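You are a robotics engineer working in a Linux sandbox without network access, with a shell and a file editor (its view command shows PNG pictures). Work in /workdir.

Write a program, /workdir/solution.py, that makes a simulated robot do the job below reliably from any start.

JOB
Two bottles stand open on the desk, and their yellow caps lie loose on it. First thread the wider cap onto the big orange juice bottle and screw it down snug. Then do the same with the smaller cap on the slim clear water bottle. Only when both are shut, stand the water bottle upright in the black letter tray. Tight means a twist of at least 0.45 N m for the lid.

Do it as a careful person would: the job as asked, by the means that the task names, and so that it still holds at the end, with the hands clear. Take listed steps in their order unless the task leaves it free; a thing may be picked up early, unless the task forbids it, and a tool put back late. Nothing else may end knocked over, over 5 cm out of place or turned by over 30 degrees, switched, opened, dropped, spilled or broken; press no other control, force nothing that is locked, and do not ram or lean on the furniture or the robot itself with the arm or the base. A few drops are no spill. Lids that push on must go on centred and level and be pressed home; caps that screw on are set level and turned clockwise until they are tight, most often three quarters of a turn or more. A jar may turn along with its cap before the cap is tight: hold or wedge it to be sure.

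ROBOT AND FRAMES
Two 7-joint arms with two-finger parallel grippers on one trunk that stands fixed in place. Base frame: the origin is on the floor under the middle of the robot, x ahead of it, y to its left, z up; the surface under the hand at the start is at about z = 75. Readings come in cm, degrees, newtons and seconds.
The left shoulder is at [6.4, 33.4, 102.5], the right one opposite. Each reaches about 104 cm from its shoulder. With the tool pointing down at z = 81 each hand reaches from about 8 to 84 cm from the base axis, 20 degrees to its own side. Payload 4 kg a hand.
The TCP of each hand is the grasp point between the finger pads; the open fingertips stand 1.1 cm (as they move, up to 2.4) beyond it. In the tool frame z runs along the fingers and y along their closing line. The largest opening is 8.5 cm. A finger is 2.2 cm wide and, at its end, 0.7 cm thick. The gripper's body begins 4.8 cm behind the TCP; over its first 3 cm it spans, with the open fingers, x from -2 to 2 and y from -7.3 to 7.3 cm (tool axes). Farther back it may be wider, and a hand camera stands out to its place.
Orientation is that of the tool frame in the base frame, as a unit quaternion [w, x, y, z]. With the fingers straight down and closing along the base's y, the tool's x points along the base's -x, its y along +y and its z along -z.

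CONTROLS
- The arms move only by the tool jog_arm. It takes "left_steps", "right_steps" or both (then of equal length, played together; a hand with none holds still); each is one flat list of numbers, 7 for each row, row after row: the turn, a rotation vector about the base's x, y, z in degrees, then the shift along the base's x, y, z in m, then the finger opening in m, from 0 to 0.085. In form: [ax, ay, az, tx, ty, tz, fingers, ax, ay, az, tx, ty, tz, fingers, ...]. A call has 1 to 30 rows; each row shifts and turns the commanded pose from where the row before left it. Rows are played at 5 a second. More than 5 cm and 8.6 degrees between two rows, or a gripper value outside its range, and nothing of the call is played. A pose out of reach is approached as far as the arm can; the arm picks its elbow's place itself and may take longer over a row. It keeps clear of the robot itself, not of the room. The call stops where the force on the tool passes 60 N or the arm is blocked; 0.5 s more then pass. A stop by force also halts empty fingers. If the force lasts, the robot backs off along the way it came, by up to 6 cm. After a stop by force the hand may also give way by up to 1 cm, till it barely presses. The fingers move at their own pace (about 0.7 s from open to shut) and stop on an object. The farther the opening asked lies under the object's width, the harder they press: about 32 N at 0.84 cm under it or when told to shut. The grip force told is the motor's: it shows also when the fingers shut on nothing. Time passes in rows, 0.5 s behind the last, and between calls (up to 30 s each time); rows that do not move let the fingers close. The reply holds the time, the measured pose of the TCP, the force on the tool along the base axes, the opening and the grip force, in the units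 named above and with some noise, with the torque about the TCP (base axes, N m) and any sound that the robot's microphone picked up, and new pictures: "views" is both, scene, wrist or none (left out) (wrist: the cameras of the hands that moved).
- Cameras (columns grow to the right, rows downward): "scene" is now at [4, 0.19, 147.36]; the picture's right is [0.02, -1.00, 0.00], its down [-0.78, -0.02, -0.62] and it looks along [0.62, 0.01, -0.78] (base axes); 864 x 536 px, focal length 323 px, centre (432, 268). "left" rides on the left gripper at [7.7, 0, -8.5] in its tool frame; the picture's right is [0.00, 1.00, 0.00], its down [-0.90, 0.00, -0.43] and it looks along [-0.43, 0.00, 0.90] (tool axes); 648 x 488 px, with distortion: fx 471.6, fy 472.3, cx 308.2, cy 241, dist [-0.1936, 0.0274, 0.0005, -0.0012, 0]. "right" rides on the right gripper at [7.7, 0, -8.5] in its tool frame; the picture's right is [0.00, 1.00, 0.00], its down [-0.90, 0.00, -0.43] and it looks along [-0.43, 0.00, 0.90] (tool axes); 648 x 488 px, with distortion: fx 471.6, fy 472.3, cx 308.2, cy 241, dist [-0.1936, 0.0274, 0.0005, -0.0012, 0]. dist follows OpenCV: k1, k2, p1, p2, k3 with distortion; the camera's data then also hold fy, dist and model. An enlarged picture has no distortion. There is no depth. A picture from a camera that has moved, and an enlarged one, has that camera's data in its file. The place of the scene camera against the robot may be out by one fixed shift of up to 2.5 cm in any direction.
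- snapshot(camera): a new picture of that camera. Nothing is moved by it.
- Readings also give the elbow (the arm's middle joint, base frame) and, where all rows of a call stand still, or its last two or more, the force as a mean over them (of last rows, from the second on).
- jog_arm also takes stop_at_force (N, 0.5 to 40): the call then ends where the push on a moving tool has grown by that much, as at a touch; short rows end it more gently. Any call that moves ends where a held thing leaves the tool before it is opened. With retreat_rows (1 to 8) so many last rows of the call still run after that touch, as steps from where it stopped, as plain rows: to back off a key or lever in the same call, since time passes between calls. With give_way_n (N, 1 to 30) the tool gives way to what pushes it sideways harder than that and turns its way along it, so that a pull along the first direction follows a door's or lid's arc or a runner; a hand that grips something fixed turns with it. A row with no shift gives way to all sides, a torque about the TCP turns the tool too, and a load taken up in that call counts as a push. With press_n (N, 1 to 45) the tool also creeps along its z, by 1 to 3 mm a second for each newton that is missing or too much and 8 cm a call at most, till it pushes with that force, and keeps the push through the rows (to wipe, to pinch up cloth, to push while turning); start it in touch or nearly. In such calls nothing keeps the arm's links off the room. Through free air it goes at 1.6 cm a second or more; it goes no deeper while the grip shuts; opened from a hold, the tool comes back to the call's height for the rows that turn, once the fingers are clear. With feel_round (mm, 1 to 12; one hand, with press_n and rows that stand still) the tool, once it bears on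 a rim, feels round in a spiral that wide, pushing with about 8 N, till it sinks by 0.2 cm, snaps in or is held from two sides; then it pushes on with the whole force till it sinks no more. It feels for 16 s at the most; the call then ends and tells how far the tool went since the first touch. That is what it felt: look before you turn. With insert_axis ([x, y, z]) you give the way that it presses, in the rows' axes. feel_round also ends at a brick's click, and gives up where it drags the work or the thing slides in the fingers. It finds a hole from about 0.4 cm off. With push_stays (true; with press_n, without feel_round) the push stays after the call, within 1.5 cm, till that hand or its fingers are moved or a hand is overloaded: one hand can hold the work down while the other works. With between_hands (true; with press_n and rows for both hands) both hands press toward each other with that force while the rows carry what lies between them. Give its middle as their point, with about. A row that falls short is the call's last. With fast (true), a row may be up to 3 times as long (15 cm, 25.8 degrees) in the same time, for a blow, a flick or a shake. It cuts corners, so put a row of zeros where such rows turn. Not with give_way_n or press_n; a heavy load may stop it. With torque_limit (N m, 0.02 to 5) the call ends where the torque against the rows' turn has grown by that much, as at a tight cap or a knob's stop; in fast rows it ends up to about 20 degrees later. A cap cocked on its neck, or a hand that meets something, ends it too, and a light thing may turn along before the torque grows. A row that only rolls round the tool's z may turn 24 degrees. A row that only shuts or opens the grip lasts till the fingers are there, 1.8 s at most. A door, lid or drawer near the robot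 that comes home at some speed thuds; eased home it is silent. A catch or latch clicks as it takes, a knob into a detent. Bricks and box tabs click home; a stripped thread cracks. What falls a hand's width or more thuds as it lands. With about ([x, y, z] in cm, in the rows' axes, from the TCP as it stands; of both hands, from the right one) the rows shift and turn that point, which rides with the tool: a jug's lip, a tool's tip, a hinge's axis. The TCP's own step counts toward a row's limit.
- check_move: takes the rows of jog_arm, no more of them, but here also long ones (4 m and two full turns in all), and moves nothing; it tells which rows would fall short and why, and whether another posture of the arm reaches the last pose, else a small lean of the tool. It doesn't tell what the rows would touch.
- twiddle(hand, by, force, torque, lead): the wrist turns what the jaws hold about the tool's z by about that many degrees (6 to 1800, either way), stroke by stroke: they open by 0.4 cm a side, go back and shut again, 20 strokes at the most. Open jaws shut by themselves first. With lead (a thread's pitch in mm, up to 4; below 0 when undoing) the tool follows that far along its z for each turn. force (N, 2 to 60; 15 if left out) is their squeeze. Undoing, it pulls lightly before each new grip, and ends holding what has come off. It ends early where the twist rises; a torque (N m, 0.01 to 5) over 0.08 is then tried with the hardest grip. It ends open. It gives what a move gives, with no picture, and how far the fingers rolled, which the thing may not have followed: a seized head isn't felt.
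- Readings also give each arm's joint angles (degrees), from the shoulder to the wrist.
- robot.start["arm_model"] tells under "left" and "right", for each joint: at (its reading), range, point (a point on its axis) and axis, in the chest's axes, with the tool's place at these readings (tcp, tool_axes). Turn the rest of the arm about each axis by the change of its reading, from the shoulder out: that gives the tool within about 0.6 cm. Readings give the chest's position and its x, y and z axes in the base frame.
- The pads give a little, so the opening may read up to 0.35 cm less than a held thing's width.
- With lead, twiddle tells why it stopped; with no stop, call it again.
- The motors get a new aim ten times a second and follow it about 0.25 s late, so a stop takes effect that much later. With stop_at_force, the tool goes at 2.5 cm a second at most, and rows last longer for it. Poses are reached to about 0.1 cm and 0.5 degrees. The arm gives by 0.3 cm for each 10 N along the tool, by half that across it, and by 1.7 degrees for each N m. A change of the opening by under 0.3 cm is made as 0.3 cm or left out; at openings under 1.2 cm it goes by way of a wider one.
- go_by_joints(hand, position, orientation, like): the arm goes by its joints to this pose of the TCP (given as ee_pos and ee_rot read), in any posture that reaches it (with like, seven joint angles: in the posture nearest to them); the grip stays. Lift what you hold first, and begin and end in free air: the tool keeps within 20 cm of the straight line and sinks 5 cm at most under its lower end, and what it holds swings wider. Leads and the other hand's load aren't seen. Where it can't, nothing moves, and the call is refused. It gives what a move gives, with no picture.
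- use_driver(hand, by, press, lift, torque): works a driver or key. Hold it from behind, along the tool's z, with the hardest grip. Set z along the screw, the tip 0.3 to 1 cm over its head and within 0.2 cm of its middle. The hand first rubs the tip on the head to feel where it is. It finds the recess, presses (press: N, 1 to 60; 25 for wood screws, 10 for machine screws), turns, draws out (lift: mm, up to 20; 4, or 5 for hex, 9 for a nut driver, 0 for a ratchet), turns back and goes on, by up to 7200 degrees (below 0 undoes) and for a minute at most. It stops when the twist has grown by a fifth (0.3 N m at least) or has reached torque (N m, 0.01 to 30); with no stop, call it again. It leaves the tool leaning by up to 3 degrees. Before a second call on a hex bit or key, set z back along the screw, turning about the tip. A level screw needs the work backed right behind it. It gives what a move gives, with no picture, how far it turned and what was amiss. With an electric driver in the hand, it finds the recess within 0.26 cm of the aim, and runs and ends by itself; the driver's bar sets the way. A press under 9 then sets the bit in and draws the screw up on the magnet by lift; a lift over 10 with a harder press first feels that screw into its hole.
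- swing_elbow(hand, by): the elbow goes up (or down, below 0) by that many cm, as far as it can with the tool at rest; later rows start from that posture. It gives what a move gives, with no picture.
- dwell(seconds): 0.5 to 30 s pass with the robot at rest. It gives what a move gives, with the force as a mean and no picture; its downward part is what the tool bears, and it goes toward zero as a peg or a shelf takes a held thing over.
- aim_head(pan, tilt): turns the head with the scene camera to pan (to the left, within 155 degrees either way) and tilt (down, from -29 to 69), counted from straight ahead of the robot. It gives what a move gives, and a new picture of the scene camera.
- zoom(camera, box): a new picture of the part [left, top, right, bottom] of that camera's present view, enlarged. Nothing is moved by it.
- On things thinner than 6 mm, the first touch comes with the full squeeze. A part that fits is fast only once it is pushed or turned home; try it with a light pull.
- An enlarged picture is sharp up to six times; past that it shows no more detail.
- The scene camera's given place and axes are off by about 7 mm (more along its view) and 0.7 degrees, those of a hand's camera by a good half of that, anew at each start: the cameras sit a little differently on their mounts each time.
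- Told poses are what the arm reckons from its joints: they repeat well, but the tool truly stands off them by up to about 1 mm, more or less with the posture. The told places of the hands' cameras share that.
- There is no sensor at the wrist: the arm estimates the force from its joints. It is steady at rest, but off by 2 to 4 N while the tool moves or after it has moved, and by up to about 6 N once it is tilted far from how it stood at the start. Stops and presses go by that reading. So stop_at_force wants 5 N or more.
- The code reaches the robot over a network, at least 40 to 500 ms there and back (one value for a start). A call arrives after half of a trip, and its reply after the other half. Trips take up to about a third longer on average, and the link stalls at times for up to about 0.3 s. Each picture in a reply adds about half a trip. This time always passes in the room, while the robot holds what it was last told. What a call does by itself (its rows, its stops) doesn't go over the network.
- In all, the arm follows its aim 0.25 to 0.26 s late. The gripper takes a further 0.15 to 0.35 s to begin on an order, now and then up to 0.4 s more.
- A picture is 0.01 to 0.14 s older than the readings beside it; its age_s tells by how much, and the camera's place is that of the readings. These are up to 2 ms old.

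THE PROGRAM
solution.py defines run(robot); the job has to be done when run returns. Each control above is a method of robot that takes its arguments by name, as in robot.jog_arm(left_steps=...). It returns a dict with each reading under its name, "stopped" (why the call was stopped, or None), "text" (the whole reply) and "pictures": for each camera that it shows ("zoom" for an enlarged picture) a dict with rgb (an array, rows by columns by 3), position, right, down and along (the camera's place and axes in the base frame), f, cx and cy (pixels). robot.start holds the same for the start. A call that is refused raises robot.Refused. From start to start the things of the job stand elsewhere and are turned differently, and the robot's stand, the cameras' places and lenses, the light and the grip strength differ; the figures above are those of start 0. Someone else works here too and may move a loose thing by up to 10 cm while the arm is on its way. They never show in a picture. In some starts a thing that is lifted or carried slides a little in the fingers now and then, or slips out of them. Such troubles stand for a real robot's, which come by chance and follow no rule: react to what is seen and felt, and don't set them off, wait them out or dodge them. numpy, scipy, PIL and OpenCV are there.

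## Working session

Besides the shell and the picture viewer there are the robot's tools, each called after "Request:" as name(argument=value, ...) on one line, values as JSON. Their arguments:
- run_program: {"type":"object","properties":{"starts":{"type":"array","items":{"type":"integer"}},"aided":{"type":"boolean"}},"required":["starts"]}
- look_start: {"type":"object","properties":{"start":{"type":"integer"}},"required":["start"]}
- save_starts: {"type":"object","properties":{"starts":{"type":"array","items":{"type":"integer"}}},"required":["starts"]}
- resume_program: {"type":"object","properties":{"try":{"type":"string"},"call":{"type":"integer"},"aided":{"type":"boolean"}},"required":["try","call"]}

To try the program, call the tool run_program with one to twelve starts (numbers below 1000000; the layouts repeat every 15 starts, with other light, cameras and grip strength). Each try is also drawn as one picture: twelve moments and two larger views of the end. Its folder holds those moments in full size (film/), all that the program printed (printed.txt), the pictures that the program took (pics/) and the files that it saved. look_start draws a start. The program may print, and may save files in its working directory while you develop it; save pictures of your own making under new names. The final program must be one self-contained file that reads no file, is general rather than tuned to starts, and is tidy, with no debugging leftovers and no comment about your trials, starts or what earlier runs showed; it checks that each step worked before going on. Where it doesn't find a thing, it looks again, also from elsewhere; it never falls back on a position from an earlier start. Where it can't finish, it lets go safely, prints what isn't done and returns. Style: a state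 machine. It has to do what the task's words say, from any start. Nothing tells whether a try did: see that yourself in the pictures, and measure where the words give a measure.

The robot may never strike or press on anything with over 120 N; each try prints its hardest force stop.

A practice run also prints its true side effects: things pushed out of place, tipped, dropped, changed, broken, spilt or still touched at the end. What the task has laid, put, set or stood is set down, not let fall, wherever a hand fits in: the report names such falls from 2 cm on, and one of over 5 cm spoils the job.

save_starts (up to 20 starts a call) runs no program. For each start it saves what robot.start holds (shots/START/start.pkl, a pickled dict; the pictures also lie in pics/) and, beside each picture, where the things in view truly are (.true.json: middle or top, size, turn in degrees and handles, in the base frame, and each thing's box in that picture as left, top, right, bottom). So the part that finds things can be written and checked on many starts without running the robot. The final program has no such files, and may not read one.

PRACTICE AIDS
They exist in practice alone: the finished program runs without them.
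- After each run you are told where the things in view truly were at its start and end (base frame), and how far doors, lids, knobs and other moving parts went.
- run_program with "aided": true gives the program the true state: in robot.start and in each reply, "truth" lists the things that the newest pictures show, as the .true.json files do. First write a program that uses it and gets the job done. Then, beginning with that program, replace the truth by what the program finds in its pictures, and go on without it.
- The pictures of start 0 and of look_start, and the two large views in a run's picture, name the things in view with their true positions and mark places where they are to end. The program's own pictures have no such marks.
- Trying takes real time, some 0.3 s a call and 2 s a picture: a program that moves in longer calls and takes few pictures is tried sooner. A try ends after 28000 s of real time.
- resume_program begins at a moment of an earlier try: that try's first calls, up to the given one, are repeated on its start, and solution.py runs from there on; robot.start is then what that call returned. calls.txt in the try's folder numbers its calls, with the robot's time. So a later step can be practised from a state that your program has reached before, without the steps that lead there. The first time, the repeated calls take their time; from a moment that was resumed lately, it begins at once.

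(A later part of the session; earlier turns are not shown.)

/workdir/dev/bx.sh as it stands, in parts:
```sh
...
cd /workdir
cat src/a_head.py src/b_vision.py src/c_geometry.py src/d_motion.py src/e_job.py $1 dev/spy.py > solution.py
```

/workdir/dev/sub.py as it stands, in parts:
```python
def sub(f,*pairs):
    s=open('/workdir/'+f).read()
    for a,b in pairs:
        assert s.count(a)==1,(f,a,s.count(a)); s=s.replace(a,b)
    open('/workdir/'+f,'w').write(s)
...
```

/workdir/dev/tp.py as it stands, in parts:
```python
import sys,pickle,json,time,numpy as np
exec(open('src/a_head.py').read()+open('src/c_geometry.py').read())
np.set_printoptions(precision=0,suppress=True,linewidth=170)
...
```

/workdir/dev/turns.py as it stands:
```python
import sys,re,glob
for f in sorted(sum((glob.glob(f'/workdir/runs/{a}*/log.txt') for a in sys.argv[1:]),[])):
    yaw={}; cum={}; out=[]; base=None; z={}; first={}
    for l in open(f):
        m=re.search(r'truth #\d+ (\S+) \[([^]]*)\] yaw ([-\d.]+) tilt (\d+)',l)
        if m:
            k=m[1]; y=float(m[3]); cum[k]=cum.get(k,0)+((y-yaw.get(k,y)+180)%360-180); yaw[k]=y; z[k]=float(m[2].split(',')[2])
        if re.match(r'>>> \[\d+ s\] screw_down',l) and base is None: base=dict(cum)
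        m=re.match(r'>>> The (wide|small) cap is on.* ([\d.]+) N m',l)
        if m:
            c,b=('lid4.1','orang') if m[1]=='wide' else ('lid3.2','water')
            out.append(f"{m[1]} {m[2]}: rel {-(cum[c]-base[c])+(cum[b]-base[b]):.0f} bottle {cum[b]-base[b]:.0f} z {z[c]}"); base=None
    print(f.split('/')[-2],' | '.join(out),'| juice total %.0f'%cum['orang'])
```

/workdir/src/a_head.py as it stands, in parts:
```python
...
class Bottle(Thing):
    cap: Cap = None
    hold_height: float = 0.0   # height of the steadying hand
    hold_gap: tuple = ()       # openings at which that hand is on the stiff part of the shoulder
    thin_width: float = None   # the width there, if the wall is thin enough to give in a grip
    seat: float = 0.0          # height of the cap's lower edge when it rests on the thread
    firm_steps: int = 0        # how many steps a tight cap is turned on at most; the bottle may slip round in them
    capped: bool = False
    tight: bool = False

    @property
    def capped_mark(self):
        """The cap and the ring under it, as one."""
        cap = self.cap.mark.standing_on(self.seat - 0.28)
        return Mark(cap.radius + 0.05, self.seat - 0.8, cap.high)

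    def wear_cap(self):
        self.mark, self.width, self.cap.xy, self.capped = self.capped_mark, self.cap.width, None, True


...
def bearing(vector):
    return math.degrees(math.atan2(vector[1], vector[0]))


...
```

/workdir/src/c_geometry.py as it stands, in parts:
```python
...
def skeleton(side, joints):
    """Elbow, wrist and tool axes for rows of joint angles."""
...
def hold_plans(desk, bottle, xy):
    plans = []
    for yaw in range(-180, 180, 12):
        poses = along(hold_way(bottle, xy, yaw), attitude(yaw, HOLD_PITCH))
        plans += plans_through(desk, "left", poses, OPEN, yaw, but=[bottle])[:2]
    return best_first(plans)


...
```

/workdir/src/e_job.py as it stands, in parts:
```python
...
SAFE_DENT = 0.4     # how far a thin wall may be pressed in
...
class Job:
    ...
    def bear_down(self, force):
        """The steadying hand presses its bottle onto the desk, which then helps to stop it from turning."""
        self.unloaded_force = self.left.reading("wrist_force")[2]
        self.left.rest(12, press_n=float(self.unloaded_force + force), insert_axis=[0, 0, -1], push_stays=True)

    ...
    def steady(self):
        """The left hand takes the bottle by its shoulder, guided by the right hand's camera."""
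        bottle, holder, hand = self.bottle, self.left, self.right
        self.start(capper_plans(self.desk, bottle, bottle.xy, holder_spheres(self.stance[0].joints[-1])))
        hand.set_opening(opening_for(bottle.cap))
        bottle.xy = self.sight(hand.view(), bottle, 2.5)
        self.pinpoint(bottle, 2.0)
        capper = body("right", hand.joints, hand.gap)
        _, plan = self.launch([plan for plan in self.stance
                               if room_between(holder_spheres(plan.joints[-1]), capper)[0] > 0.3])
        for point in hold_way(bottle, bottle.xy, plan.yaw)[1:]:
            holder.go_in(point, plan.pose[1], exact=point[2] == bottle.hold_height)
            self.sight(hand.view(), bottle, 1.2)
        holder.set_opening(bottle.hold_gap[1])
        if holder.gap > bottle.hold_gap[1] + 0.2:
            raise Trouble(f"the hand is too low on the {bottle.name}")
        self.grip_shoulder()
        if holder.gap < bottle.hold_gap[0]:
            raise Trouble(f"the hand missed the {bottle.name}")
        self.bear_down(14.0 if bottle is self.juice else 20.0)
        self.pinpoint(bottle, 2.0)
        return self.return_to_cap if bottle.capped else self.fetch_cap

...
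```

```bash
cd /workdir && python3 dev/turns.py 036; n=$(grep -n "steady" runs/036_start47/log.txt | tail -1 | cut -d: -f1); tail -n +$n runs/036_start47/log.txt | sed -n 14,125p | grep -v snapshot | sed -e 's/q=\[[^]]*\]//' | cut -c1-215
```

```text
036_start30 wide 0.54: rel 262 bottle 0 z 95.4 | small 0.64: rel 271 bottle 0 z 96.0 | juice total 0
036_start33 wide 0.80: rel 263 bottle 0 z 95.4 | small 0.75: rel 269 bottle -12 z 96.0 | juice total 2
036_start47 wide 0.60: rel 261 bottle -2 z 95.4 | small 0.80: rel 268 bottle -17 z 96.0 | juice total -2
036_start62 wide 0.82: rel 262 bottle 0 z 95.4 | small 0.59: rel 272 bottle -13 z 96.0 | juice total 0
036_start66 wide 0.70: rel 264 bottle -1 z 95.4 | small 0.69: rel 269 bottle -9 z 96.0 | juice total 1
036_start67 wide 0.81: rel 263 bottle -4 z 95.4 | small 0.76: rel 270 bottle -20 z 96.0 | juice total -4
036_start77 wide 0.69: rel 269 bottle 0 z 95.4 | small 0.70: rel 270 bottle -14 z 96.0 | juice total -2
036_start78 wide 0.71: rel 259 bottle 0 z 95.4 | small 0.66: rel 270 bottle -13 z 96.0 | juice total -1
036_start8 wide 0.71: rel 262 bottle 0 z 95.4 | small 0.75: rel 269 bottle -19 z 96.0 | juice total 3
036_start83 wide 0.74: rel 266 bottle 0 z 95.4 | small 0.87: rel 267 bottle -10 z 96.0 | juice total 1
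036_start88 wide 0.69: rel 285 bottle 0 z 95.4 | small 0.60: rel 272 bottle -20 z 96.0 | juice total -9
036_start92 wide 0.67: rel 265 bottle 0 z 95.4 | small 0.63: rel 269 bottle -42 z 96.0 | juice total -1
#114 jog_arm {} t=248.8 left n=4 p=[57.12, -3.05, 92.95] g=8.51/0.0 F=[2.0, 0.1, 1.5] Tz=-0.22  (r [57.51, -2.62, 103.59] 5.39 Fz=0.0 Tz=0.03)
#116 jog_arm {} t=250.8 left n=3 p=[57.13, -3.05, 92.97] g=4.4/0.0 F=[2.2, 0.0, 1.6] Tz=-0.25  (r [57.51, -2.62, 103.59] 5.39 Fz=-0.1 Tz=0.04)
#117 jog_arm {} t=252.4 left n=3 p=[57.18, -3.02, 93.02] g=3.63/10.5 F=[2.6, -0.2, 3.7] Tz=-0.28  (r [57.5, -2.62, 103.59] 5.39 Fz=-0.1 Tz=0.03)
#118 jog_arm {} t=254.0 left n=3 p=[57.18, -3.0, 93.01] g=3.41/19.3 F=[2.5, -0.1, 3.7] Tz=-0.28  (r [57.5, -2.62, 103.59] 5.39 Fz=-0.1 Tz=0.04)
#119 jog_arm {'press_n': 23.7, 'insert_axis': [0, 0, -1], 'push_stays': True} t=257.5 left n=12 p=[57.27, -3.07, 92.97] g=3.41/17.8 F=[0.0, 2.0, 23.6] Tz=0.12  (r [57.47, -2.61, 103.6] 5.39 Fz=-0.2 Tz=0.04)
#121 jog_arm {} t=261.4 right n=12 p=[57.47, -2.56, 103.57] g=5.39/0.2 F=[0.2, -2.5, 0.1] Tz=0.05  (l [57.35, -3.02, 92.84] 3.43 Fz=22.5 Tz=-0.35)
>>> [261 s] fetch_cap
#123 jog_arm {} t=264.0 right n=9 p=[39.96, -5.56, 103.5] g=5.39/0.1 F=[1.0, -0.7, 0.6] Tz=0.04  (l [57.35, -3.03, 92.83] 3.48 Fz=22.4 Tz=-0.24)
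#125 jog_arm {} t=267.6 right n=12 p=[39.92, -5.52, 103.51] g=5.39/0.1 F=[0.9, -2.2, -0.7] Tz=0.04  (l [57.34, -3.03, 92.81] 3.48 Fz=22.9 Tz=-0.24)
#127 jog_arm {} t=269.6 right n=5 p=[39.94, -5.5, 103.52] g=5.39/0.0 F=[0.8, -1.7, -0.4] Tz=0.04  (l [57.34, -3.03, 92.81] 3.48 Fz=23.0 Tz=-0.17)
#128 jog_arm {} t=270.8 right n=3 p=[39.75, -4.98, 103.52] g=5.39/0.1 F=[-0.3, -1.8, -0.9] Tz=0.05  (l [57.34, -3.03, 92.8] 3.48 Fz=23.1 Tz=-0.26)
#129 jog_arm {'stop_at_force': 15.0} t=279.8 right n=10 p=[39.79, -5.05, 83.46] g=5.39/0.1 F=[0.8, -1.5, 1.3] Tz=0.14  (l [57.32, -3.06, 92.77] 3.48 Fz=22.3 Tz=-0.31)
#131 jog_arm {} t=281.4 right n=4 p=[39.77, -4.93, 80.51] g=5.39/0.0 F=[-0.4, -1.9, -2.8] Tz=0.03  (l [57.32, -3.06, 92.77] 3.48 Fz=22.1 Tz=-0.2)
#132 jog_arm {'stop_at_force': 9.0} t=285.0 right n=15 p=[39.74, -4.95, 77.47] g=5.39/0.1 F=[0.3, -1.6, -1.6] Tz=0.07  (l [57.32, -3.07, 92.76] 3.48 Fz=22.2 Tz=-0.15)
#133 jog_arm {} t=286.8 right n=3 p=[39.82, -4.93, 77.56] g=3.17/42.5 F=[0.7, -0.6, 2.2] Tz=0.1  (l [57.32, -3.07, 92.76] 3.48 Fz=22.1 Tz=-0.23)
#135 jog_arm {} t=290.6 right n=15 p=[39.69, -4.99, 103.46] g=3.17/42.6 F=[2.0, -2.8, -0.7] Tz=0.04  (l [57.32, -3.08, 92.75] 3.48 Fz=22.7 Tz=-0.17)
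      truth #135 lid3.2 [39.7, -5.0, 101.6] yaw 90.0 tilt 0
>>> [291 s] seat_cap
#136 jog_arm {} t=293.4 right n=11 p=[57.09, -3.11, 103.54] g=3.17/42.2 F=[-0.4, -1.4, -2.1] Tz=0.11  (l [57.32, -3.08, 92.75] 3.48 Fz=22.8 Tz=-0.19)
      truth #136 lid3.2 [57.1, -3.1, 101.7] yaw 90.0 tilt 0
#137 jog_arm {} t=296.0 right n=7 p=[57.07, -3.13, 103.48] g=3.17/42.8 F=[1.3, -0.8, -1.4] Tz=0.01  (l [57.32, -3.08, 92.74] 3.48 Fz=22.8 Tz=-0.21)
      truth #137 lid3.2 [57.1, -3.2, 101.6] yaw -172.0 tilt 1
#139 jog_arm {} t=298.0 right n=6 p=[57.08, -3.11, 100.12] g=3.17/42.7 F=[-0.1, -0.3, -0.6] Tz=0.13  (l [57.32, -3.09, 92.74] 3.48 Fz=22.6 Tz=-0.19)
      truth #139 lid3.2 [57.2, -3.1, 98.2] yaw -171.0 tilt 0
#140 jog_arm {} t=299.2 right n=3 p=[57.07, -3.11, 100.12] g=3.17/42.5 F=[0.7, -1.2, -1.3] Tz=0.1  (l [57.32, -3.09, 92.73] 3.48 Fz=23.0 Tz=-0.21)
#141 jog_arm {'stop_at_force': 7.0} t=301.8 right n=14 p=[57.13, -3.13, 98.18] g=3.17/43.0 F=[3.9, -2.1, -0.5] Tz=0.05  (l [57.31, -3.17, 92.67] 3.41 Fz=22.3 Tz=-0.42) || heard: crack, crack | stopped in row 10 (rig
      truth #141 lid3.2 [57.2, -3.1, 96.3] yaw -171.0 tilt 0
#142 jog_arm {'press_n': 8} t=303.6 right n=6 p=[57.1, -3.13, 98.18] g=3.17/43.3 F=[3.3, -2.2, 7.8] Tz=0.04  (l [57.3, -3.18, 92.67] 3.43 Fz=22.0 Tz=-0.39)
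>>> [304 s] screw_down
#143 jog_arm {'press_n': 8, 'torque_limit': 0.3} t=305.7 right n=7 p=[57.14, -3.06, 98.1] g=3.17/42.5 F=[1.8, -1.4, 7.1] Tz=0.21  (l [57.33, -3.19, 92.64] 3.43 Fz=23.7 Tz=-0.46)
      truth #143 lid3.2 [57.3, -3.1, 96.2] yaw 133.0 tilt 0
#144 jog_arm {'press_n': 8, 'torque_limit': 0.3} t=307.7 right n=7 p=[57.23, -3.06, 98.02] g=3.17/43.3 F=[2.5, 0.0, 8.1] Tz=0.16  (l [57.33, -3.19, 92.63] 3.43 Fz=24.2 Tz=-0.36)
      truth #144 lid3.2 [57.3, -3.2, 96.2] yaw 77.0 tilt 0
#145 jog_arm {'press_n': 8, 'torque_limit': 0.3} t=309.8 right n=7 p=[57.16, -3.17, 97.96] g=3.17/43.0 F=[3.0, -2.5, 8.4] Tz=0.14  (l [57.27, -3.23, 92.62] 3.43 Fz=23.1 Tz=-0.43)
      truth #145 water [57.2, -3.2, 85.7] yaw 97.0 tilt 0
      truth #145 lid3.2 [57.2, -3.2, 96.1] yaw 21.0 tilt 1
#146 jog_arm {'press_n': 8, 'torque_limit': 0.3} t=311.9 right n=7 p=[57.12, -3.19, 97.88] g=3.17/42.1 F=[3.0, -3.8, 8.1] Tz=0.02  (l [57.25, -3.22, 92.6] 3.43 Fz=22.6 Tz=-0.49)
      truth #146 lid3.2 [57.1, -3.2, 96.1] yaw -36.0 tilt 1
#147 jog_arm {'press_n': 8, 'torque_limit': 0.3} t=313.6 right n=7 p=[57.08, -3.14, 97.84] g=3.17/42.1 F=[2.0, -1.0, -0.1] Tz=-0.13  (l [57.23, -3.28, 92.48] 3.48 Fz=22.9 Tz=-0.05) || stopped in row 6 (right hand): 
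      truth #147 lid3.2 [57.1, -3.1, 96.0] yaw -69.0 tilt 1
#148 jog_arm {'press_n': 8} t=315.2 right n=5 p=[57.11, -3.12, 97.82] g=3.17/42.7 F=[1.6, -2.6, 7.6] Tz=0.42  (l [57.23, -3.3, 92.44] 3.52 Fz=22.9 Tz=-0.55)
>>> [315 s] tighten
#149 jog_arm {} t=317.2 right n=3 p=[57.12, -3.12, 97.85] g=4.36/0.1 F=[0.2, -2.3, -0.5] Tz=0.06  (l [57.34, -3.3, 92.44] 3.52 Fz=23.5 Tz=-0.38)
#150 jog_arm {} t=322.2 right n=15 p=[57.05, -3.21, 97.27] g=4.36/0.1 F=[1.1, -1.1, -0.6] Tz=-0.02  (l [57.34, -3.31, 92.41] 3.52 Fz=23.0 Tz=-0.42)
#151 jog_arm {} t=323.4 right n=3 p=[57.13, -3.12, 98.03] g=4.36/0.1 F=[2.1, -1.3, -2.3] Tz=0.03  (l [57.34, -3.3, 92.4] 3.52 Fz=22.9 Tz=-0.33)
#152 jog_arm {} t=325.0 right n=5 p=[57.12, -3.11, 97.99] g=4.36/0.0 F=[0.2, -1.7, -1.0] Tz=-0.03  (l [57.34, -3.3, 92.39] 3.52 Fz=22.7 Tz=-0.47)
      truth #152 lid3.2 [57.3, -3.1, 96.0] yaw -71.0 tilt 0
#153 jog_arm {} t=326.6 right n=5 p=[57.13, -3.11, 98.05] g=4.36/0.1 F=[1.7, -1.2, -1.1] Tz=0.06  (l [57.34, -3.29, 92.38] 3.52 Fz=22.6 Tz=-0.31)
#154 jog_arm {} t=328.2 right n=5 p=[57.14, -3.11, 98.0] g=4.36/0.2 F=[1.7, -0.8, -1.2] Tz=0.02  (l [57.34, -3.29, 92.38] 3.52 Fz=22.3 Tz=-0.18)
#155 jog_arm {} t=330.0 right n=3 p=[57.1, -3.05, 98.05] g=3.12/42.7 F=[2.6, 2.0, 0.0] Tz=-0.07  (l [57.31, -3.31, 92.37] 3.52 Fz=23.5 Tz=-0.53)
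#156 jog_arm {'press_n': 10} t=331.6 right n=5 p=[57.09, -3.04, 98.04] g=3.12/42.5 F=[2.1, -0.6, 10.5] Tz=0.27  (l [57.3, -3.32, 92.35] 3.56 Fz=24.3 Tz=-0.63)
#157 jog_arm {'press_n': 10} t=333.4 right n=5 p=[57.09, -3.05, 98.04] g=3.12/42.8 F=[1.6, -0.2, 10.0] Tz=0.42  (l [57.29, -3.36, 92.32] 3.56 Fz=23.2 Tz=-0.59)
      truth #157 lid3.2 [57.2, -3.1, 96.0] yaw -75.0 tilt 0
#158 jog_arm {'press_n': 10} t=335.0 right n=5 p=[57.1, -3.06, 98.04] g=3.12/42.3 F=[-0.4, -3.1, 9.2] Tz=0.42  (l [57.29, -3.39, 92.3] 3.56 Fz=23.0 Tz=-0.6)
      truth #158 lid3.2 [57.2, -3.1, 96.0] yaw -79.0 tilt 0
#159 jog_arm {'press_n': 10} t=336.6 right n=5 p=[57.1, -3.06, 98.04] g=3.12/43.3 F=[-1.3, -3.2, 9.7] Tz=0.63  (l [57.29, -3.39, 92.3] 3.56 Fz=23.8 Tz=-0.65)
#160 jog_arm {'press_n': 10} t=338.2 right n=5 p=[57.07, -3.04, 98.04] g=3.12/43.0 F=[-1.7, -1.6, 11.7] Tz=0.44  (l [57.27, -3.4, 92.29] 3.56 Fz=23.6 Tz=-0.73)
      truth #160 lid3.2 [57.2, -3.1, 96.0] yaw -85.0 tilt 0
#161 jog_arm {'press_n': 10} t=340.4 right n=5 p=[57.07, -2.95, 98.04] g=3.12/42.8 F=[1.2, 0.6, 8.8] Tz=0.33  (l [57.29, -3.4, 92.27] 3.56 Fz=23.6 Tz=-0.41)
      truth #161 water [57.2, -3.0, 85.6] yaw 90.0 tilt 0
#162 jog_arm {'press_n': 10} t=342.5 right n=5 p=[57.06, -2.91, 98.04] g=3.12/42.9 F=[0.8, -0.9, 8.8] Tz=0.34  (l [57.28, -3.49, 92.27] 3.67 Fz=23.2 Tz=-0.46)
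      truth #162 lid3.2 [57.2, -3.0, 96.0] yaw -91.0 tilt 0
#163 jog_arm {'press_n': 10} t=344.6 right n=5 p=[57.04, -2.88, 98.04] g=3.12/43.1 F=[-2.1, -0.5, 10.1] Tz=0.48  (l [57.27, -3.51, 92.25] 3.61 Fz=23.6 Tz=-0.46)
      truth #163 water [57.2, -3.0, 85.6] yaw 85.0 tilt 0
#164 jog_arm {'press_n': 10} t=346.7 right n=5 p=[57.01, -2.88, 98.05] g=3.12/42.5 F=[1.0, 1.9, 9.3] Tz=0.69  (l [57.23, -3.56, 92.26] 3.81 Fz=24.2 Tz=-1.23)
      truth #164 lid3.2 [57.1, -3.0, 96.0] yaw -96.0 tilt 0
#165 jog_arm {'press_n': 10} t=348.3 right n=5 p=[56.99, -2.9, 98.05] g=3.12/43.1 F=[-1.0, 1.3, 10.5] Tz=0.82  (l [57.18, -3.57, 92.28] 3.92 Fz=24.6 Tz=-1.25)
      truth #165 water [57.1, -3.0, 85.6] yaw 80.0 tilt 0
#166 jog_arm {} t=350.3 right n=3 p=[57.03, -2.9, 98.01] g=4.31/0.1 F=[1.0, 0.8, 1.4] Tz=-0.05  (l [57.2, -3.54, 92.28] 3.92 Fz=24.2 Tz=-0.57)
#167 jog_arm {} t=352.2 right n=5 p=[57.09, -3.15, 97.35] g=4.31/0.1 F=[2.7, -1.5, 0.7] Tz=-0.02  (l [57.21, -3.54, 92.28] 3.92 Fz=24.2 Tz=-0.5)
#168 jog_arm {} t=353.4 right n=3 p=[57.04, -3.07, 98.01] g=4.31/0.1 F=[1.5, -1.0, -0.7] Tz=0.12  (l [57.21, -3.53, 92.28] 3.92 Fz=25.0 Tz=-0.62)
#169 jog_arm {} t=355.0 right n=5 p=[57.08, -3.09, 98.03] g=4.31/0.1 F=[1.5, -1.6, 0.1] Tz=0.0  (l [57.21, -3.52, 92.28] 3.92 Fz=24.8 Tz=-0.6)
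#170 jog_arm {} t=356.6 right n=5 p=[57.09, -3.09, 98.02] g=4.31/0.0 F=[1.3, -1.5, -1.5] Tz=0.03  (l [57.21, -3.51, 92.28] 3.92 Fz=24.4 Tz=-0.35)
#171 jog_arm {} t=358.2 right n=5 p=[57.08, -3.12, 97.99] g=4.31/0.0 F=[0.6, -1.6, -1.0] Tz=0.11  (l [57.19, -3.49, 92.29] 3.92 Fz=24.4 Tz=-0.35)
#172 jog_arm {} t=359.8 right n=3 p=[57.15, -2.87, 98.08] g=3.17/42.3 F=[1.6, 0.6, -0.1] Tz=-0.01  (l [57.17, -3.5, 92.29] 3.87 Fz=24.9 Tz=-0.33)
#173 jog_arm {'press_n': 10} t=361.4 right n=5 p=[57.15, -2.9, 98.08] g=3.17/42.7 F=[2.9, 0.7, 10.3] Tz=0.59  (l [57.17, -3.52, 92.29] 3.92 Fz=24.5 Tz=-0.83)
#174 jog_arm {'press_n': 10} t=363.0 right n=5 p=[57.11, -2.88, 98.06] g=3.12/42.7 F=[2.0, -0.6, 9.9] Tz=0.73  (l [57.19, -3.51, 92.29] 3.92 Fz=24.8 Tz=-0.9)
#175 jog_arm {'press_n': 10} t=364.6 right n=5 p=[57.1, -2.91, 98.05] g=3.12/42.2 F=[0.4, 0.8, 9.7] Tz=0.72  (l [57.19, -3.51, 92.29] 3.92 Fz=24.3 Tz=-0.88)
#176 jog_arm {'press_n': 10} t=366.2 right n=5 p=[57.1, -2.91, 98.04] g=3.12/43.0 F=[-0.2, 1.0, 9.6] Tz=0.93  (l [57.19, -3.51, 92.29] 3.87 Fz=24.5 Tz=-0.91)
>>> The small cap is on the water bottle, tightened with 0.80 N m.
>>> [366 s] let_go
#177 jog_arm {} t=368.4 right n=3 p=[57.1, -2.91, 97.97] g=5.32/0.0 F=[1.2, -0.2, -1.0] Tz=0.07  (l [57.21, -3.5, 92.29] 3.92 Fz=24.3 Tz=-0.43)
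#178 jog_arm {} t=370.0 right n=5 p=[57.1, -3.05, 102.74] g=5.32/0.0 F=[0.8, -2.8, -1.6] Tz=-0.02  (l [57.21, -3.5, 92.29] 3.87 Fz=24.6 Tz=-0.55)
#179 jog_arm {} t=371.2 right n=3 p=[57.08, -2.97, 103.54] g=5.32/0.1 F=[0.8, -3.6, -2.2] Tz=0.03  (l [57.22, -3.49, 92.29] 3.87 Fz=25.0 Tz=-0.51)
#180 jog_arm {} t=372.9 right n=5 p=[54.78, -4.32, 110.96] g=5.32/0.1 F=[2.9, -0.5, 0.0] Tz=0.03  (l [57.22, -3.48, 92.29] 3.92 Fz=24.9 Tz=-0.31)
#181 jog_arm {} t=374.7 right n=3 p=[54.74, -4.33, 110.97] g=8.51/0.0 F=[2.8, -0.7, 0.1] Tz=0.01  (l [57.22, -3.47, 92.29] 3.87 Fz=24.7 Tz=-0.3)
#182 jog_arm {'press_n': 3.7, 'insert_axis': [0, 0, -1]} t=377.7 left n=12 p=[57.16, -3.19, 92.39] g=3.87/38.9 F=[2.3, -3.7, 2.7] Tz=-0.17  (r [54.78, -4.33, 110.95] 8.51 Fz=0.1 Tz=0.0)
      truth #182 water [57.1, -2.7, 85.7] yaw 82.0 tilt 1
      truth #182 lid3.2 [57.0, -2.5, 96.0] yaw -96.0 tilt 1
#183 jog_arm {} t=379.7 left n=3 p=[57.16, -3.05, 92.12] g=8.47/0.1 F=[1.5, -0.1, 0.4] Tz=-0.13  (r [54.78, -4.32, 110.95] 8.51 Fz=0.2 Tz=0.01)
      truth #183 water [57.1, -2.9, 85.6] yaw 82.0 tilt 0
      truth #183 lid3.2 [57.1, -2.9, 96.0] yaw -96.0 tilt 0
#184 jog_arm {} t=381.1 left n=4 p=[57.07, -2.91, 95.47] g=8.47/0.0 F=[2.6, -0.1, -1.1] Tz=-0.59  (r [54.78, -4.32, 110.94] 8.51 Fz=0.2 Tz=0.0)
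#185 jog_arm {} t=383.1 left n=7 p=[56.35, 3.93, 98.37] g=8.47/0.1 F=[2.7, -1.0, 0.4] Tz=-0.41  (r [54.78, -4.33, 110.94] 8.51 Fz=0.1 Tz=0.02)
#186 jog_arm {} t=385.9 left n=11 p=[55.24, 13.86, 109.11] g=8.47/0.1 F=[3.0, -0.9, 1.1] Tz=-0.4  (r [54.78, -4.32, 110.95] 8.51 Fz=0.2 Tz=0.0)
>>> [386 s] choose [ 46.2 -17.2] [57.1 -3.1]
>>> [386 s] stow
#187 go_by_joints [17.0, 18.0, 88.0, 81.0, -18.0, 98.0, -157.0] t=392.2 left n=0 p=[30.02, 57.98, 116.01] g=8.47/0.0 F=[-1.2, 0.3, -0.6] Tz=-0.05  (r [54.78, -4.32, 110.94] 8.51 Fz=0.6 Tz=0.03)
#188 go_by_joints [-110.0, 18.0, -88.0, 81.0, 18.0, 98.0, 159.0] t=398.2 right n=0 p=[30.01, -57.98, 116.07] g=8.51/0.1 F=[2.3, -1.7, 0.4] Tz=0.04  (l [30.03, 57.98, 116.0] 8.47 Fz=-0.7 Tz=0.01)
#190 go_by_joints [28.0, 28.0, 0.0, 63.0, -16.0, 69.0, -139.0] t=403.5 left n=0 p=[56.83, -2.58, 110.99] g=8.47/0.1 F=[0.6, -0.5, -0.3] Tz=-0.01  (r [30.02, -57.99, 116.06] 8.51 Fz=0.2 Tz=0.07)
#191 jog_arm {} t=404.6 left n=3 p=[56.84, -2.56, 110.97] g=8.47/0.1 F=[0.5, -0.4, -0.1] Tz=0.0  (r [30.02, -57.99, 116.06] 8.51 Fz=0.1 Tz=0.07)
#192 jog_arm {} t=406.2 left n=5 p=[56.77, -2.51, 103.51] g=8.47/0.1 F=[-0.2, 0.4, 0.2] Tz=0.03  (r [30.02, -57.99, 116.06] 8.51 Fz=-0.1 Tz=0.07)
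```

```bash
cd /workdir && cat > dev/holds.py <<'E'
import sys,glob,re
import numpy as np
src=''.join(open(f'/workdir/src/{n}.py').read() for n in('a_head','b_vision','c_geometry'))
exec(src)
for f in sorted(sum((glob.glob(f'/workdir/runs/{a}*/log.txt') for a in sys.argv[1:]),[])):
    L=open(f).read().split('\n')
    wy=None; on=False
    for i,l in enumerate(L):
        m=re.match(r'\s+truth #\d+ water (\[.*?\]) yaw (\S+) tilt (\S+)',l)
        if m:
            wy=float(m.group(2))
            if on: seq.append('[%.0f]'%((wy-y)%180))
        m=re.match(r'#(\d+) jog_arm \{\} t=\S+ left n=3 p=\[(.*?)\] g=(\S+)/(\S+) .* q=(\[.*?\])',l)
        if m:
            p=[float(x) for x in m.group(2).split(',')]
            g=float(m.group(3)); F=float(m.group(4))
            if 92.3<p[2]<93.5 and g<4.25 and F>3:
                if not on:
                    R=skeleton('left',np.array(eval(m.group(5)),float))[2][0]
                    y=bearing(R[:,2]); on=True; seq=['[%.0f]'%((wy-y)%180 if wy is not None else -1)]
                last=4.0+(92.7-p[2])*0.62-g
                seq.append(f'#{m.group(1)} {last:.2f}/{F:.0f}')
                continue
        if on:
            m=re.search(r'\(l \[(.*?)\] (\S+) ',l) or re.search(r' left n=\d+ p=\[(.*?)\] g=(\S+)/',l)
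            if m:
                g=float(m.group(2)); z=float(m.group(1).split(',')[2]); d=4.0+(92.7-z)*0.62-g
                if 'crack' in l: seq.append('CRACK')
                if g>4.35: on=False; print(f.split('/')[3],*seq)
                elif abs(d-last)>0.08: seq.append(f'{d:.2f}@{z:.1f}'); last=d
            if l.startswith('>>> [') : seq.append(l.split()[-1])
E
python3 dev/holds.py 036
```

```text
036_start30 [160] #102 0.01/10 #103 0.01/25 fetch_cap seat_cap screw_down tighten let_go
036_start33 [79] #117 -0.08/14 #118 -0.07/34 [79] fetch_cap seat_cap screw_down tighten [77] 0.01@93.0 [71] [67] let_go [68]
036_start47 [1] #117 0.17/10 #118 0.40/19 0.48@92.8 fetch_cap seat_cap CRACK 0.61@92.7 screw_down [1] tighten 0.69@92.3 [174] 0.60@92.3 [169] 0.46@92.3 0.34@92.3 [164] let_go [166]
036_start62 [3] #145 0.06/11 #146 0.36/14 0.04@93.0 fetch_cap seat_cap 0.14@93.0 0.39@92.9 screw_down 0.16@93.0 0.33@92.9 0.18@93.0 0.35@92.9 tighten 0.43@92.8 [179] [175] 0.12@92.7 [170] let_go [169] [169]
036_start66 [31] #132 -0.17/25 [31] #133 -0.17/40 fetch_cap seat_cap screw_down tighten [30] [26] [22] let_go [23]
036_start67 [28] #131 -0.02/13 #132 -0.02/34 fetch_cap seat_cap screw_down tighten [22] 0.08@93.0 [18] [13] [8] let_go [9]
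036_start77 [1] #116 0.19/9 #117 0.42/17 0.04@93.0 fetch_cap seat_cap 0.21@92.9 0.48@92.9 [1] screw_down 0.32@92.9 0.40@92.9 0.48@92.8 0.31@92.8 [177] tighten 0.51@92.8 0.39@92.8 0.18@92.7 [172] [167] let_go [169]
036_start78 [77] #157 0.01/13 #158 0.04/28 fetch_cap seat_cap screw_down tighten [73] [68] [64] let_go [65]
036_start8 [83] #111 -0.01/16 #112 -0.01/33 fetch_cap seat_cap screw_down [79] tighten [76] 0.08@93.0 [70] [64] let_go
036_start83 [83] #101 0.02/16 #102 0.03/41 fetch_cap seat_cap screw_down tighten [78] [73] let_go [74]
036_start88 [95] #154 -0.00/15 #155 0.00/35 fetch_cap seat_cap [99] screw_down 0.11@93.0 tighten [94] 0.21@93.0 0.37@92.9 [90] 0.23@92.8 0.09@92.9 [85] [79] let_go [78]
036_start92 [1] #115 0.22/13 #116 0.40/18 0.10@93.0 fetch_cap 0.25@93.0 [1] 0.09@93.0 seat_cap 0.26@93.0 0.45@93.0 screw_down 0.37@93.0 0.22@92.9 [170] tighten [166] [161] [155] [149] [143] [139] let_go [140]
```

```bash
cd /workdir && python3 - <<'E'
import sys; sys.path.insert(0,'dev')
from sub import sub
sub('src/a_head.py',
 ("    capped: bool = False\n","    soft_yaw: float = None     # the steadying hand's yaw at which the wall gave way\n    capped: bool = False\n"),
 ("    def wear_cap(self):",'''    def gives_at(self, yaw):
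        """Whether a hand at yaw would be on one of the four soft sides, at once or after slipping round a little."""
        return self.soft_yaw is not None and (self.soft_yaw - yaw + 7.0) % 90.0 < 35.0

    def wear_cap(self):'''))
sub('src/c_geometry.py',("    for yaw in range(-180, 180, 12):\n        poses","    for yaw in itertools.filterfalse(bottle.gives_at, range(-180, 180, 12)):\n        poses"))
sub('src/e_job.py',
 ('''        self.bear_down(14.0''','''        if bottle.thin_width and holder.gap < bottle.thin_width - 0.7 * SAFE_DENT:
            bottle.soft_yaw = plan.yaw
            return self.let_go
        self.bear_down(14.0'''))
E
python3 - <<'E'
import glob,re
for f in sorted(glob.glob('/workdir/runs/036*/log.txt')):
    out=[]
    for l in open(f):
        m=re.match(r'#(\d+) jog_arm \{\} t=\S+ left n=3 p=\[(.*?)\] g=(\S+)/(\S+) ',l)
        if m:
            p=[float(x) for x in m.group(2).split(',')]
            if 92.3<p[2]<93.5 and float(m.group(3))<4.5: out.append((p[2],m.group(3),m.group(4)))
    print(f.split('/')[3],out)
E
```

```text
036_start30 [(92.92, '4.41', '0.0'), (92.93, '3.85', '10.5'), (92.93, '3.85', '24.9')]
036_start33 [(92.99, '4.45', '0.1'), (93.02, '3.88', '14.5'), (93.01, '3.88', '34.1')]
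036_start47 [(92.97, '4.4', '0.0'), (93.02, '3.63', '10.5'), (93.01, '3.41', '19.3')]
036_start62 [(92.97, '4.39', '0.0'), (92.99, '3.76', '10.9'), (92.98, '3.47', '14.2')]
036_start66 [(92.94, '4.44', '0.4'), (92.97, '4.0', '24.6'), (92.97, '4.0', '39.8')]
036_start67 [(92.95, '4.47', '0.0'), (92.95, '3.87', '13.3'), (92.95, '3.87', '33.9')]
036_start77 [(92.96, '4.49', '0.1'), (92.97, '3.64', '9.4'), (92.95, '3.43', '17.1')]
036_start78 [(92.91, '4.39', '0.2'), (92.95, '3.84', '13.3'), (92.96, '3.8', '27.6')]
036_start8 [(92.97, '4.44', '0.0'), (92.98, '3.84', '16.5'), (92.98, '3.84', '33.2')]
036_start83 [(92.96, '4.41', '0.1'), (92.97, '3.81', '16.5'), (92.96, '3.81', '40.7')]
036_start88 [(92.96, '4.4', '0.0'), (92.96, '3.84', '14.9'), (93.08, '3.76', '34.8')]
036_start92 [(92.93, '4.47', '0.1'), (92.95, '3.63', '12.6'), (92.94, '3.45', '17.6')]
```

```bash
cd /workdir && sed -i 's/bottle.thin_width - 0.7 \* SAFE_DENT/bottle.thin_width - SAFE_DENT \/ 2.0/' src/e_job.py && for f in $(grep -l "left the tool" runs/*/log.txt); do echo == $f; grep -B4 -A3 "^#.*left the tool" $f | sed -e 's/q=\[[^]]*\]//' -e 's/([lr] .*Tz=[-0-9.]*)//' | cut -c1-200; done
```

```text
== runs/024_start14/log.txt
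#132 jog_arm {} t=272.8 right n=4 p=[34.85, -4.99, 80.48] g=5.39/0.1 F=[-2.1, 0.1, 1.4] Tz=0.07  
#133 jog_arm {'stop_at_force': 9.0} t=276.5 right n=15 p=[34.88, -5.07, 77.56] g=5.39/0.0 F=[0.6, 0.6, 1.3] Tz=0.01  
#134 jog_arm {} t=278.3 right n=3 p=[34.84, -5.06, 77.58] g=3.11/25.7 F=[1.3, 0.1, 3.8] Tz=0.01  
#135 snapshot {'camera': 'right'}
#136 jog_arm {} t=281.4 right n=15 p=[34.82, -5.02, 103.07] g=0.0/14.8 F=[1.9, 2.0, 2.1] Tz=-0.03   || heard: thud | stopped in row 13 (right hand): the held thing left the tool; the commanded pose is
      truth #136 lid3.2 [31.9, -2.6, 76.6] yaw 56.0 tilt 90
>>> fetch_cap: stopped in row 13 (right hand): the held thing left the tool; the commanded pose is now the measured one
>>> [281 s] recover
== runs/028_start33/log.txt
>>> seat_cap: the right hand falls short of [ 57.3  -3.3 103.5]
>>> [518 s] recover
#210 jog_arm {} t=521.1 right n=11 p=[40.11, 0.14, 103.48] g=3.12/35.0 F=[-0.4, -1.8, -0.2] Tz=0.1  
      truth #210 lid3.2 [40.1, 0.1, 101.7] yaw 89.0 tilt 1
#211 jog_arm {} t=524.5 right n=20 p=[40.1, 0.12, 84.28] g=0.0/26.2 F=[0.3, -0.1, 0.0] Tz=0.27   || heard: thud | stopped in row 14 (right hand): the held thing left the tool; the commanded pose is no
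      truth #211 lid3.2 [38.4, -2.2, 75.6] yaw -154.0 tilt 180
>>> recover: stopped in row 14 (right hand): the held thing left the tool; the commanded pose is now the measured one
>>> [524 s] recover
--
#349 jog_arm {} t=885.2 right n=3 p=[57.66, -3.47, 103.4] g=3.12/34.8 F=[0.5, -0.2, 0.4] Tz=0.1  
      truth #349 lid3.2 [57.7, -3.5, 101.6] yaw -96.0 tilt 180
#350 jog_arm {} t=887.4 right n=6 p=[57.61, -3.54, 103.48] g=3.12/35.2 F=[0.8, -0.8, 0.1] Tz=0.11  
      truth #350 lid3.2 [57.7, -3.6, 101.7] yaw -162.0 tilt 179
#351 jog_arm {} t=890.0 right n=12 p=[38.95, -2.05, 103.49] g=0.0/28.1 F=[1.6, -0.8, -0.6] Tz=0.08   || heard: thud | stopped in row 10 (right hand): the held thing left the tool; the commanded pose i
      truth #351 lid3.2 [41.5, -3.8, 75.9] yaw -166.0 tilt 178
>>> recover: stopped in row 10 (right hand): the held thing left the tool; the commanded pose is now the measured one
>>> [890 s] recover
--
#416 jog_arm {} t=1062.2 right n=3 p=[57.89, -3.46, 103.47] g=3.12/34.7 F=[-0.3, 0.0, 0.8] Tz=-0.01  
      truth #416 lid3.2 [57.8, -3.4, 101.6] yaw 54.0 tilt 179
#417 jog_arm {} t=1067.2 right n=14 p=[57.88, -3.42, 103.48] g=3.08/34.9 F=[0.0, -0.7, 0.7] Tz=0.18  
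      truth #417 lid3.2 [58.0, -3.0, 101.6] yaw -177.0 tilt 179
#418 jog_arm {} t=1069.8 right n=11 p=[41.89, -4.46, 103.49] g=0.0/25.1 F=[1.2, -1.4, 1.4] Tz=0.13   || heard: thud | stopped in row 10 (right hand): the held thing left the tool; the commanded pose i
      truth #418 lid3.2 [39.7, -3.0, 76.0] yaw -152.0 tilt 176
>>> give_up: stopped in row 10 (right hand): the held thing left the tool; the commanded pose is now the measured one
#419 jog_arm {} t=1071.8 right n=3 p=[41.89, -4.44, 103.51] g=2.2/0.0 F=[1.2, -1.2, 1.3] Tz=0.13  
== runs/028_start34/log.txt
#128 jog_arm {'stop_at_force': 15.0} t=258.5 right n=4 p=[35.9, -45.0, 99.48] g=8.47/0.0 F=[0.2, -1.5, 0.8] Tz=0.1  
#129 snapshot {'camera': 'right'}
#130 jog_arm {'stop_at_force': 9.0} t=262.9 right n=16 p=[35.9, -44.96, 95.98] g=8.47/0.2 F=[-0.5, -1.6, -0.1] Tz=0.15  
#131 jog_arm {} t=265.5 right n=3 p=[35.91, -44.95, 95.99] g=3.48/29.6 F=[-0.4, -1.3, -0.2] Tz=0.15  
#132 jog_arm {} t=267.4 right n=7 p=[35.91, -44.99, 98.75] g=2.35/1.2 F=[-1.9, -1.6, -1.2] Tz=0.24   || stopped in row 7 (right hand): the held thing left the tool; the commanded pose is now the measu
      truth #132 orang [36.6, -44.8, 85.5] yaw 125.0 tilt 2
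>>> lay_out_cap: stopped in row 7 (right hand): the held thing left the tool; the commanded pose is now the measured one
>>> [267 s] recover
== runs/032_start48/log.txt
#103 snapshot {'camera': 'left'}
#104 jog_arm {} t=200.2 left n=3 p=[73.39, 4.83, 100.5] g=8.53/0.1 F=[0.6, -0.6, 1.7] Tz=0.27  
#105 jog_arm {'stop_at_force': 9.0} t=204.2 left n=17 p=[73.4, 4.83, 96.89] g=8.53/0.0 F=[0.7, -2.2, 1.2] Tz=0.44  
#106 jog_arm {} t=206.4 left n=3 p=[73.4, 4.83, 96.93] g=2.65/26.8 F=[0.4, -2.0, 0.9] Tz=0.4  
#107 jog_arm {} t=207.8 left n=7 p=[73.37, 4.81, 99.69] g=0.0/15.2 F=[-0.6, -1.8, 0.8] Tz=0.32   || stopped in row 6 (left hand): the held thing left the tool; the commanded pose is now the measured o
      truth #107 water [73.7, 5.6, 85.7] yaw -173.0 tilt 0
>>> bring_near: stopped in row 6 (left hand): the held thing left the tool; the commanded pose is now the measured one
>>> [208 s] recover
== runs/036_start62/log.txt
#91 jog_arm {} t=186.1 left n=3 p=[67.2, -0.38, 100.42] g=8.51/0.1 F=[-1.2, 0.1, 1.1] Tz=0.25  
#92 jog_arm {} t=187.3 left n=3 p=[67.16, -0.3, 100.51] g=8.51/0.0 F=[-0.2, -0.2, 0.6] Tz=0.07  
#93 jog_arm {'stop_at_force': 9.0} t=191.3 left n=17 p=[67.09, -0.32, 96.92] g=8.51/0.0 F=[-0.7, 0.8, 0.4] Tz=0.38  
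#94 jog_arm {} t=193.2 left n=3 p=[67.1, -0.32, 96.87] g=2.65/24.8 F=[-1.2, 0.6, 0.6] Tz=0.38  
#95 jog_arm {} t=194.7 left n=7 p=[67.13, -0.32, 99.64] g=0.0/20.2 F=[-1.7, 0.3, -1.2] Tz=0.1   || stopped in row 6 (left hand): the held thing left the tool; the commanded pose is now the measured on
      truth #95 water [66.7, -0.4, 85.7] yaw 99.0 tilt 0
>>> bring_near: stopped in row 6 (left hand): the held thing left the tool; the commanded pose is now the measured one
>>> [195 s] recover
== runs/036_start78/log.txt
#99 snapshot {'camera': 'left'}
#100 jog_arm {} t=193.2 left n=3 p=[72.8, 4.86, 100.46] g=8.51/0.0 F=[-1.0, -0.2, 0.3] Tz=0.06  
#101 jog_arm {'stop_at_force': 9.0} t=197.2 left n=17 p=[72.82, 4.87, 97.03] g=8.51/0.0 F=[-0.7, 0.9, 1.6] Tz=-0.02  
#102 jog_arm {} t=199.3 left n=3 p=[72.83, 4.88, 97.03] g=2.6/35.9 F=[-0.6, 1.2, 1.4] Tz=-0.01  
#103 jog_arm {} t=200.8 left n=6 p=[72.81, 4.86, 99.67] g=0.0/28.3 F=[-0.3, 0.6, -0.5] Tz=-0.1   || stopped in row 6 (left hand): the held thing left the tool; the commanded pose is now the measured o
>>> bring_near: stopped in row 6 (left hand): the held thing left the tool; the commanded pose is now the measured one
>>> [201 s] recover
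#104 jog_arm {} t=202.3 left n=3 p=[72.81, 4.86, 99.67] g=2.21/0.1 F=[-0.3, 0.7, -0.6] Tz=-0.12  
```

```bash
cd /workdir && cat > dev/slides.py <<'E'
import sys,glob,re
import numpy as np
for f in sorted(sum((glob.glob(f'/workdir/runs/{a}*/log.txt') for a in sys.argv[1:]),[])):
    L=open(f).read().split('\n')
    pos={}; on=None; state=''
    recs=[]
    for l in L:
        m=re.match(r'\s+truth #\d+ (water|orang) \[(.*?)\] yaw (\S+) tilt (\S+)',l)
        if m:
            pos[m[1]]=(np.array(eval(m[2])),int(m[4]))
            if recs: recs[-1][-1]=dict(pos)
        if l.startswith('>>> ['): state=l.split()[3]
        m=re.match(r'#(\d+) jog_arm .*? t=(\S+) (left|right) n=(\d+) p=\[(.*?)\] g=(\S+)/(\S+) ',l)
        if m: recs.append([state,int(m[1]),float(m[2]),m[3],np.array(eval(m[5])),float(m[6]),float(m[7]),dict(pos)])
    for st,n,t,side,p,g,F,pos in recs:
        if st not in('stow','bring_near','put_back','lay_out_cap') or not pos: continue
        if on is None and F>15 and 2.3<g<4.4 and p[2]>93:
            k=min(pos,key=lambda k:np.linalg.norm(pos[k][0][:2]-p[:2])); on=(k,p-pos[k][0],t); seq=[f"{st} {k} {side} {g}/{F:.0f} z{p[2]}"]
        elif on:
            if F<10 or g<2:
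                print(f.split('/')[3],*seq,'OUT' if g<2.4 else ''); on=None; continue
            d=(pos[on[0]][0]-p)+on[1]
            seq.append(f"| {t-on[2]:.0f}s h{pos[on[0]][0][2]-85.6:.1f} dz{d[2]:.1f} t{pos[on[0]][1]}" if abs(d[2])>0.25 or pos[on[0]][1]>6 else '.')
E
python3 dev/slides.py 021 024 028 029 032 036
```

```text
021_start1 stow water left 3.12/27 z96.85 . . . . 
021_start13 bring_near orang left 3.44/29 z96.24 . . . 
021_start13 bring_near water left 2.64/28 z96.92 . . . 
021_start13 put_back orang right 4.04/29 z96.21 . . . 
021_start3 bring_near water left 2.6/38 z96.94 . . . 
021_start4 stow water left 3.09/38 z96.79 . . . . 
021_start9 bring_near orang right 3.52/33 z96.18 . . . 
024_start12 stow water left 3.12/43 z96.93 . . . . 
024_start14 bring_near water right 2.59/26 z96.91 . . . 
024_start18 bring_near water left 2.64/39 z96.95 | 2s h0.0 dz-1.5 t0 | 6s h0.2 dz-0.8 t19 | 7s h0.2 dz-0.8 t19 | 9s h0.2 dz-0.8 t19 
024_start19 stow water left 3.13/35 z96.75 . . . . 
024_start2 bring_near water left 2.65/35 z96.93 . . . 
024_start2 stow water left 3.12/35 z97.06 . . . . 
024_start22 bring_near water left 2.61/31 z96.98 . . . 
024_start22 stow water left 3.08/32 z96.94 . . . . . . 
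024_start24 bring_near orang right 3.48/32 z96.23 . . . 
024_start24 bring_near water left 2.6/32 z97.05 . . . 
024_start24 put_back orang right 4.04/31 z96.29 . . . 
024_start24 stow water left 3.16/32 z96.88 . . . . . 
024_start25 stow water left 3.16/37 z96.72 . . . . . 
024_start28 bring_near orang left 3.46/42 z96.29 . . . 
024_start28 bring_near water left 2.63/42 z97.02 . . . 
024_start28 put_back orang left 4.0/43 z96.16 . . . 
024_start28 stow water right 3.13/43 z96.95 . . . . 
024_start5 bring_near water left 2.61/43 z96.98 . . . 
024_start5 stow water left 3.12/43 z96.74 . . . . 
024_start6 bring_near water right 2.65/45 z96.92 . . . 
024_start6 stow water left 3.13/45 z96.94 . . . . . 
028_start21 bring_near water right 2.6/42 z96.93 . . . 
028_start21 stow water left 3.13/42 z96.94 . . . . . 
028_start23 stow water left 3.13/27 z96.81 . . . . . 
028_start26 stow water left 3.16/43 z96.93 . . . . . . 
028_start29 bring_near water right 2.59/27 z96.93 . . . 
028_start29 stow water left 3.08/26 z96.99 . . . . . 
028_start30 stow water left 3.11/25 z96.55 . . . . . 
028_start31 stow water left 3.12/38 z96.79 . . . . . 
028_start33 bring_near water left 2.6/35 z96.95 . . . 
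028_start34 lay_out_cap orang right 3.57/30 z95.97 . . . 
028_start34 lay_out_cap orang right 3.45/30 z96.01 . . . 
028_start34 lay_out_cap orang right 3.51/30 z95.9 . . . 
028_start34 lay_out_cap orang right 3.48/29 z96.03 . . . 
028_start34 lay_out_cap orang right 3.51/29 z96.05 . . . 
028_start34 lay_out_cap orang right 3.48/30 z95.96 . . . 
028_start34 lay_out_cap orang right 3.51/30 z96.11 . . . 
028_start34 lay_out_cap orang right 3.48/30 z95.99 OUT
028_start34 lay_out_cap orang right 3.48/29 z96.02 . . . 
028_start34 put_back orang right 4.0/30 z95.97 . . . 
028_start34 stow water left 3.13/30 z96.78 . . . . . 
028_start37 bring_near water left 2.6/34 z97.04 . . . 
028_start37 stow water left 3.16/34 z96.94 . . . . . . . 
028_start39 bring_near orang right 3.53/35 z96.33 . . . 
028_start39 bring_near water left 2.6/34 z96.94 . . . 
028_start39 put_back orang right 4.03/34 z96.25 . . . 
028_start39 stow water left 3.13/34 z97.0 . . . . . . 
028_start43 bring_near orang left 3.43/33 z96.19 . . . 
028_start43 bring_near water left 2.6/33 z96.95 . . . 
028_start43 put_back orang left 4.03/33 z96.17 . . . 
028_start43 stow water right 3.12/32 z96.9 . . . . . . 
029_start14 stow water left 3.11/26 z97.05 . . . . . 
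032_start46 stow water left 3.13/39 z96.79 . . . . . 
032_start47 bring_near water left 2.6/43 z96.97 . . . 
032_start48 bring_near water left 2.65/27 z96.93 OUT
032_start48 bring_near water left 2.65/27 z96.96 . . . 
032_start48 stow water left 3.12/26 z97.06 . . . . . . 
032_start49 stow water left 3.12/29 z96.64 . . . . . 
032_start50 bring_near water left 2.59/28 z96.89 . . . 
032_start50 stow water left 3.11/27 z96.65 . . . . . 
032_start51 bring_near water right 2.65/34 z96.94 . . . 
032_start51 stow water left 3.13/34 z96.98 . . . . . . 
032_start55 stow water left 3.12/34 z96.67 . . . . . 
032_start56 stow water left 3.12/33 z96.99 . . . . . . 
032_start57 stow water left 3.13/30 z96.95 . . . . . 
032_start63 bring_near water left 2.64/41 z96.92 . . . 
032_start63 stow water left 3.14/40 z97.02 . . . . . . 
032_start64 stow water left 3.07/41 z96.72 . . . . . 
032_start70 stow water left 3.12/40 z96.7 . . . . . 
036_start30 stow water left 3.11/25 z96.64 . . . . . 
036_start33 bring_near water left 2.6/35 z96.98 . . . 
036_start33 stow water left 3.08/35 z97.02 . . . . . . 
036_start47 bring_near water left 2.6/43 z97.05 . . . 
036_start47 stow water left 3.12/43 z97.03 . . . . . 
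036_start62 bring_near water left 2.65/25 z96.87 OUT
036_start62 bring_near water left 2.59/25 z96.91 . . . 
036_start62 stow water left 3.08/25 z96.93 . . . . . 
036_start66 bring_near water right 2.6/41 z96.96 . . . 
036_start66 stow water left 3.12/41 z96.91 . . . . . . 
036_start67 bring_near water left 2.6/34 z96.94 . . . 
036_start67 stow water left 3.17/34 z96.9 . . . . . . . 
036_start77 bring_near water right 2.58/42 z97.03 . . . 
036_start77 stow water left 3.09/42 z97.05 . . . . . 
036_start78 bring_near water left 2.6/36 z97.03 OUT
036_start78 bring_near water left 2.6/36 z96.96 . . . 
036_start78 stow water left 3.13/35 z96.98 . . . . . . 
036_start8 stow water left 3.12/42 z96.7 . . . . . 
036_start83 stow water left 3.12/41 z96.61 . . . . . 
036_start88 bring_near orang right 3.48/38 z96.22 . . . 
036_start88 bring_near water left 2.64/39 z96.9 . . . 
036_start88 put_back orang right 4.0/39 z96.23 . . . 
036_start88 stow water right 3.08/39 z96.96 . . . . . 
036_start92 bring_near water left 2.61/41 z97.0 . . . 
036_start92 stow water left 3.15/41 z96.98 . . . . . 
```

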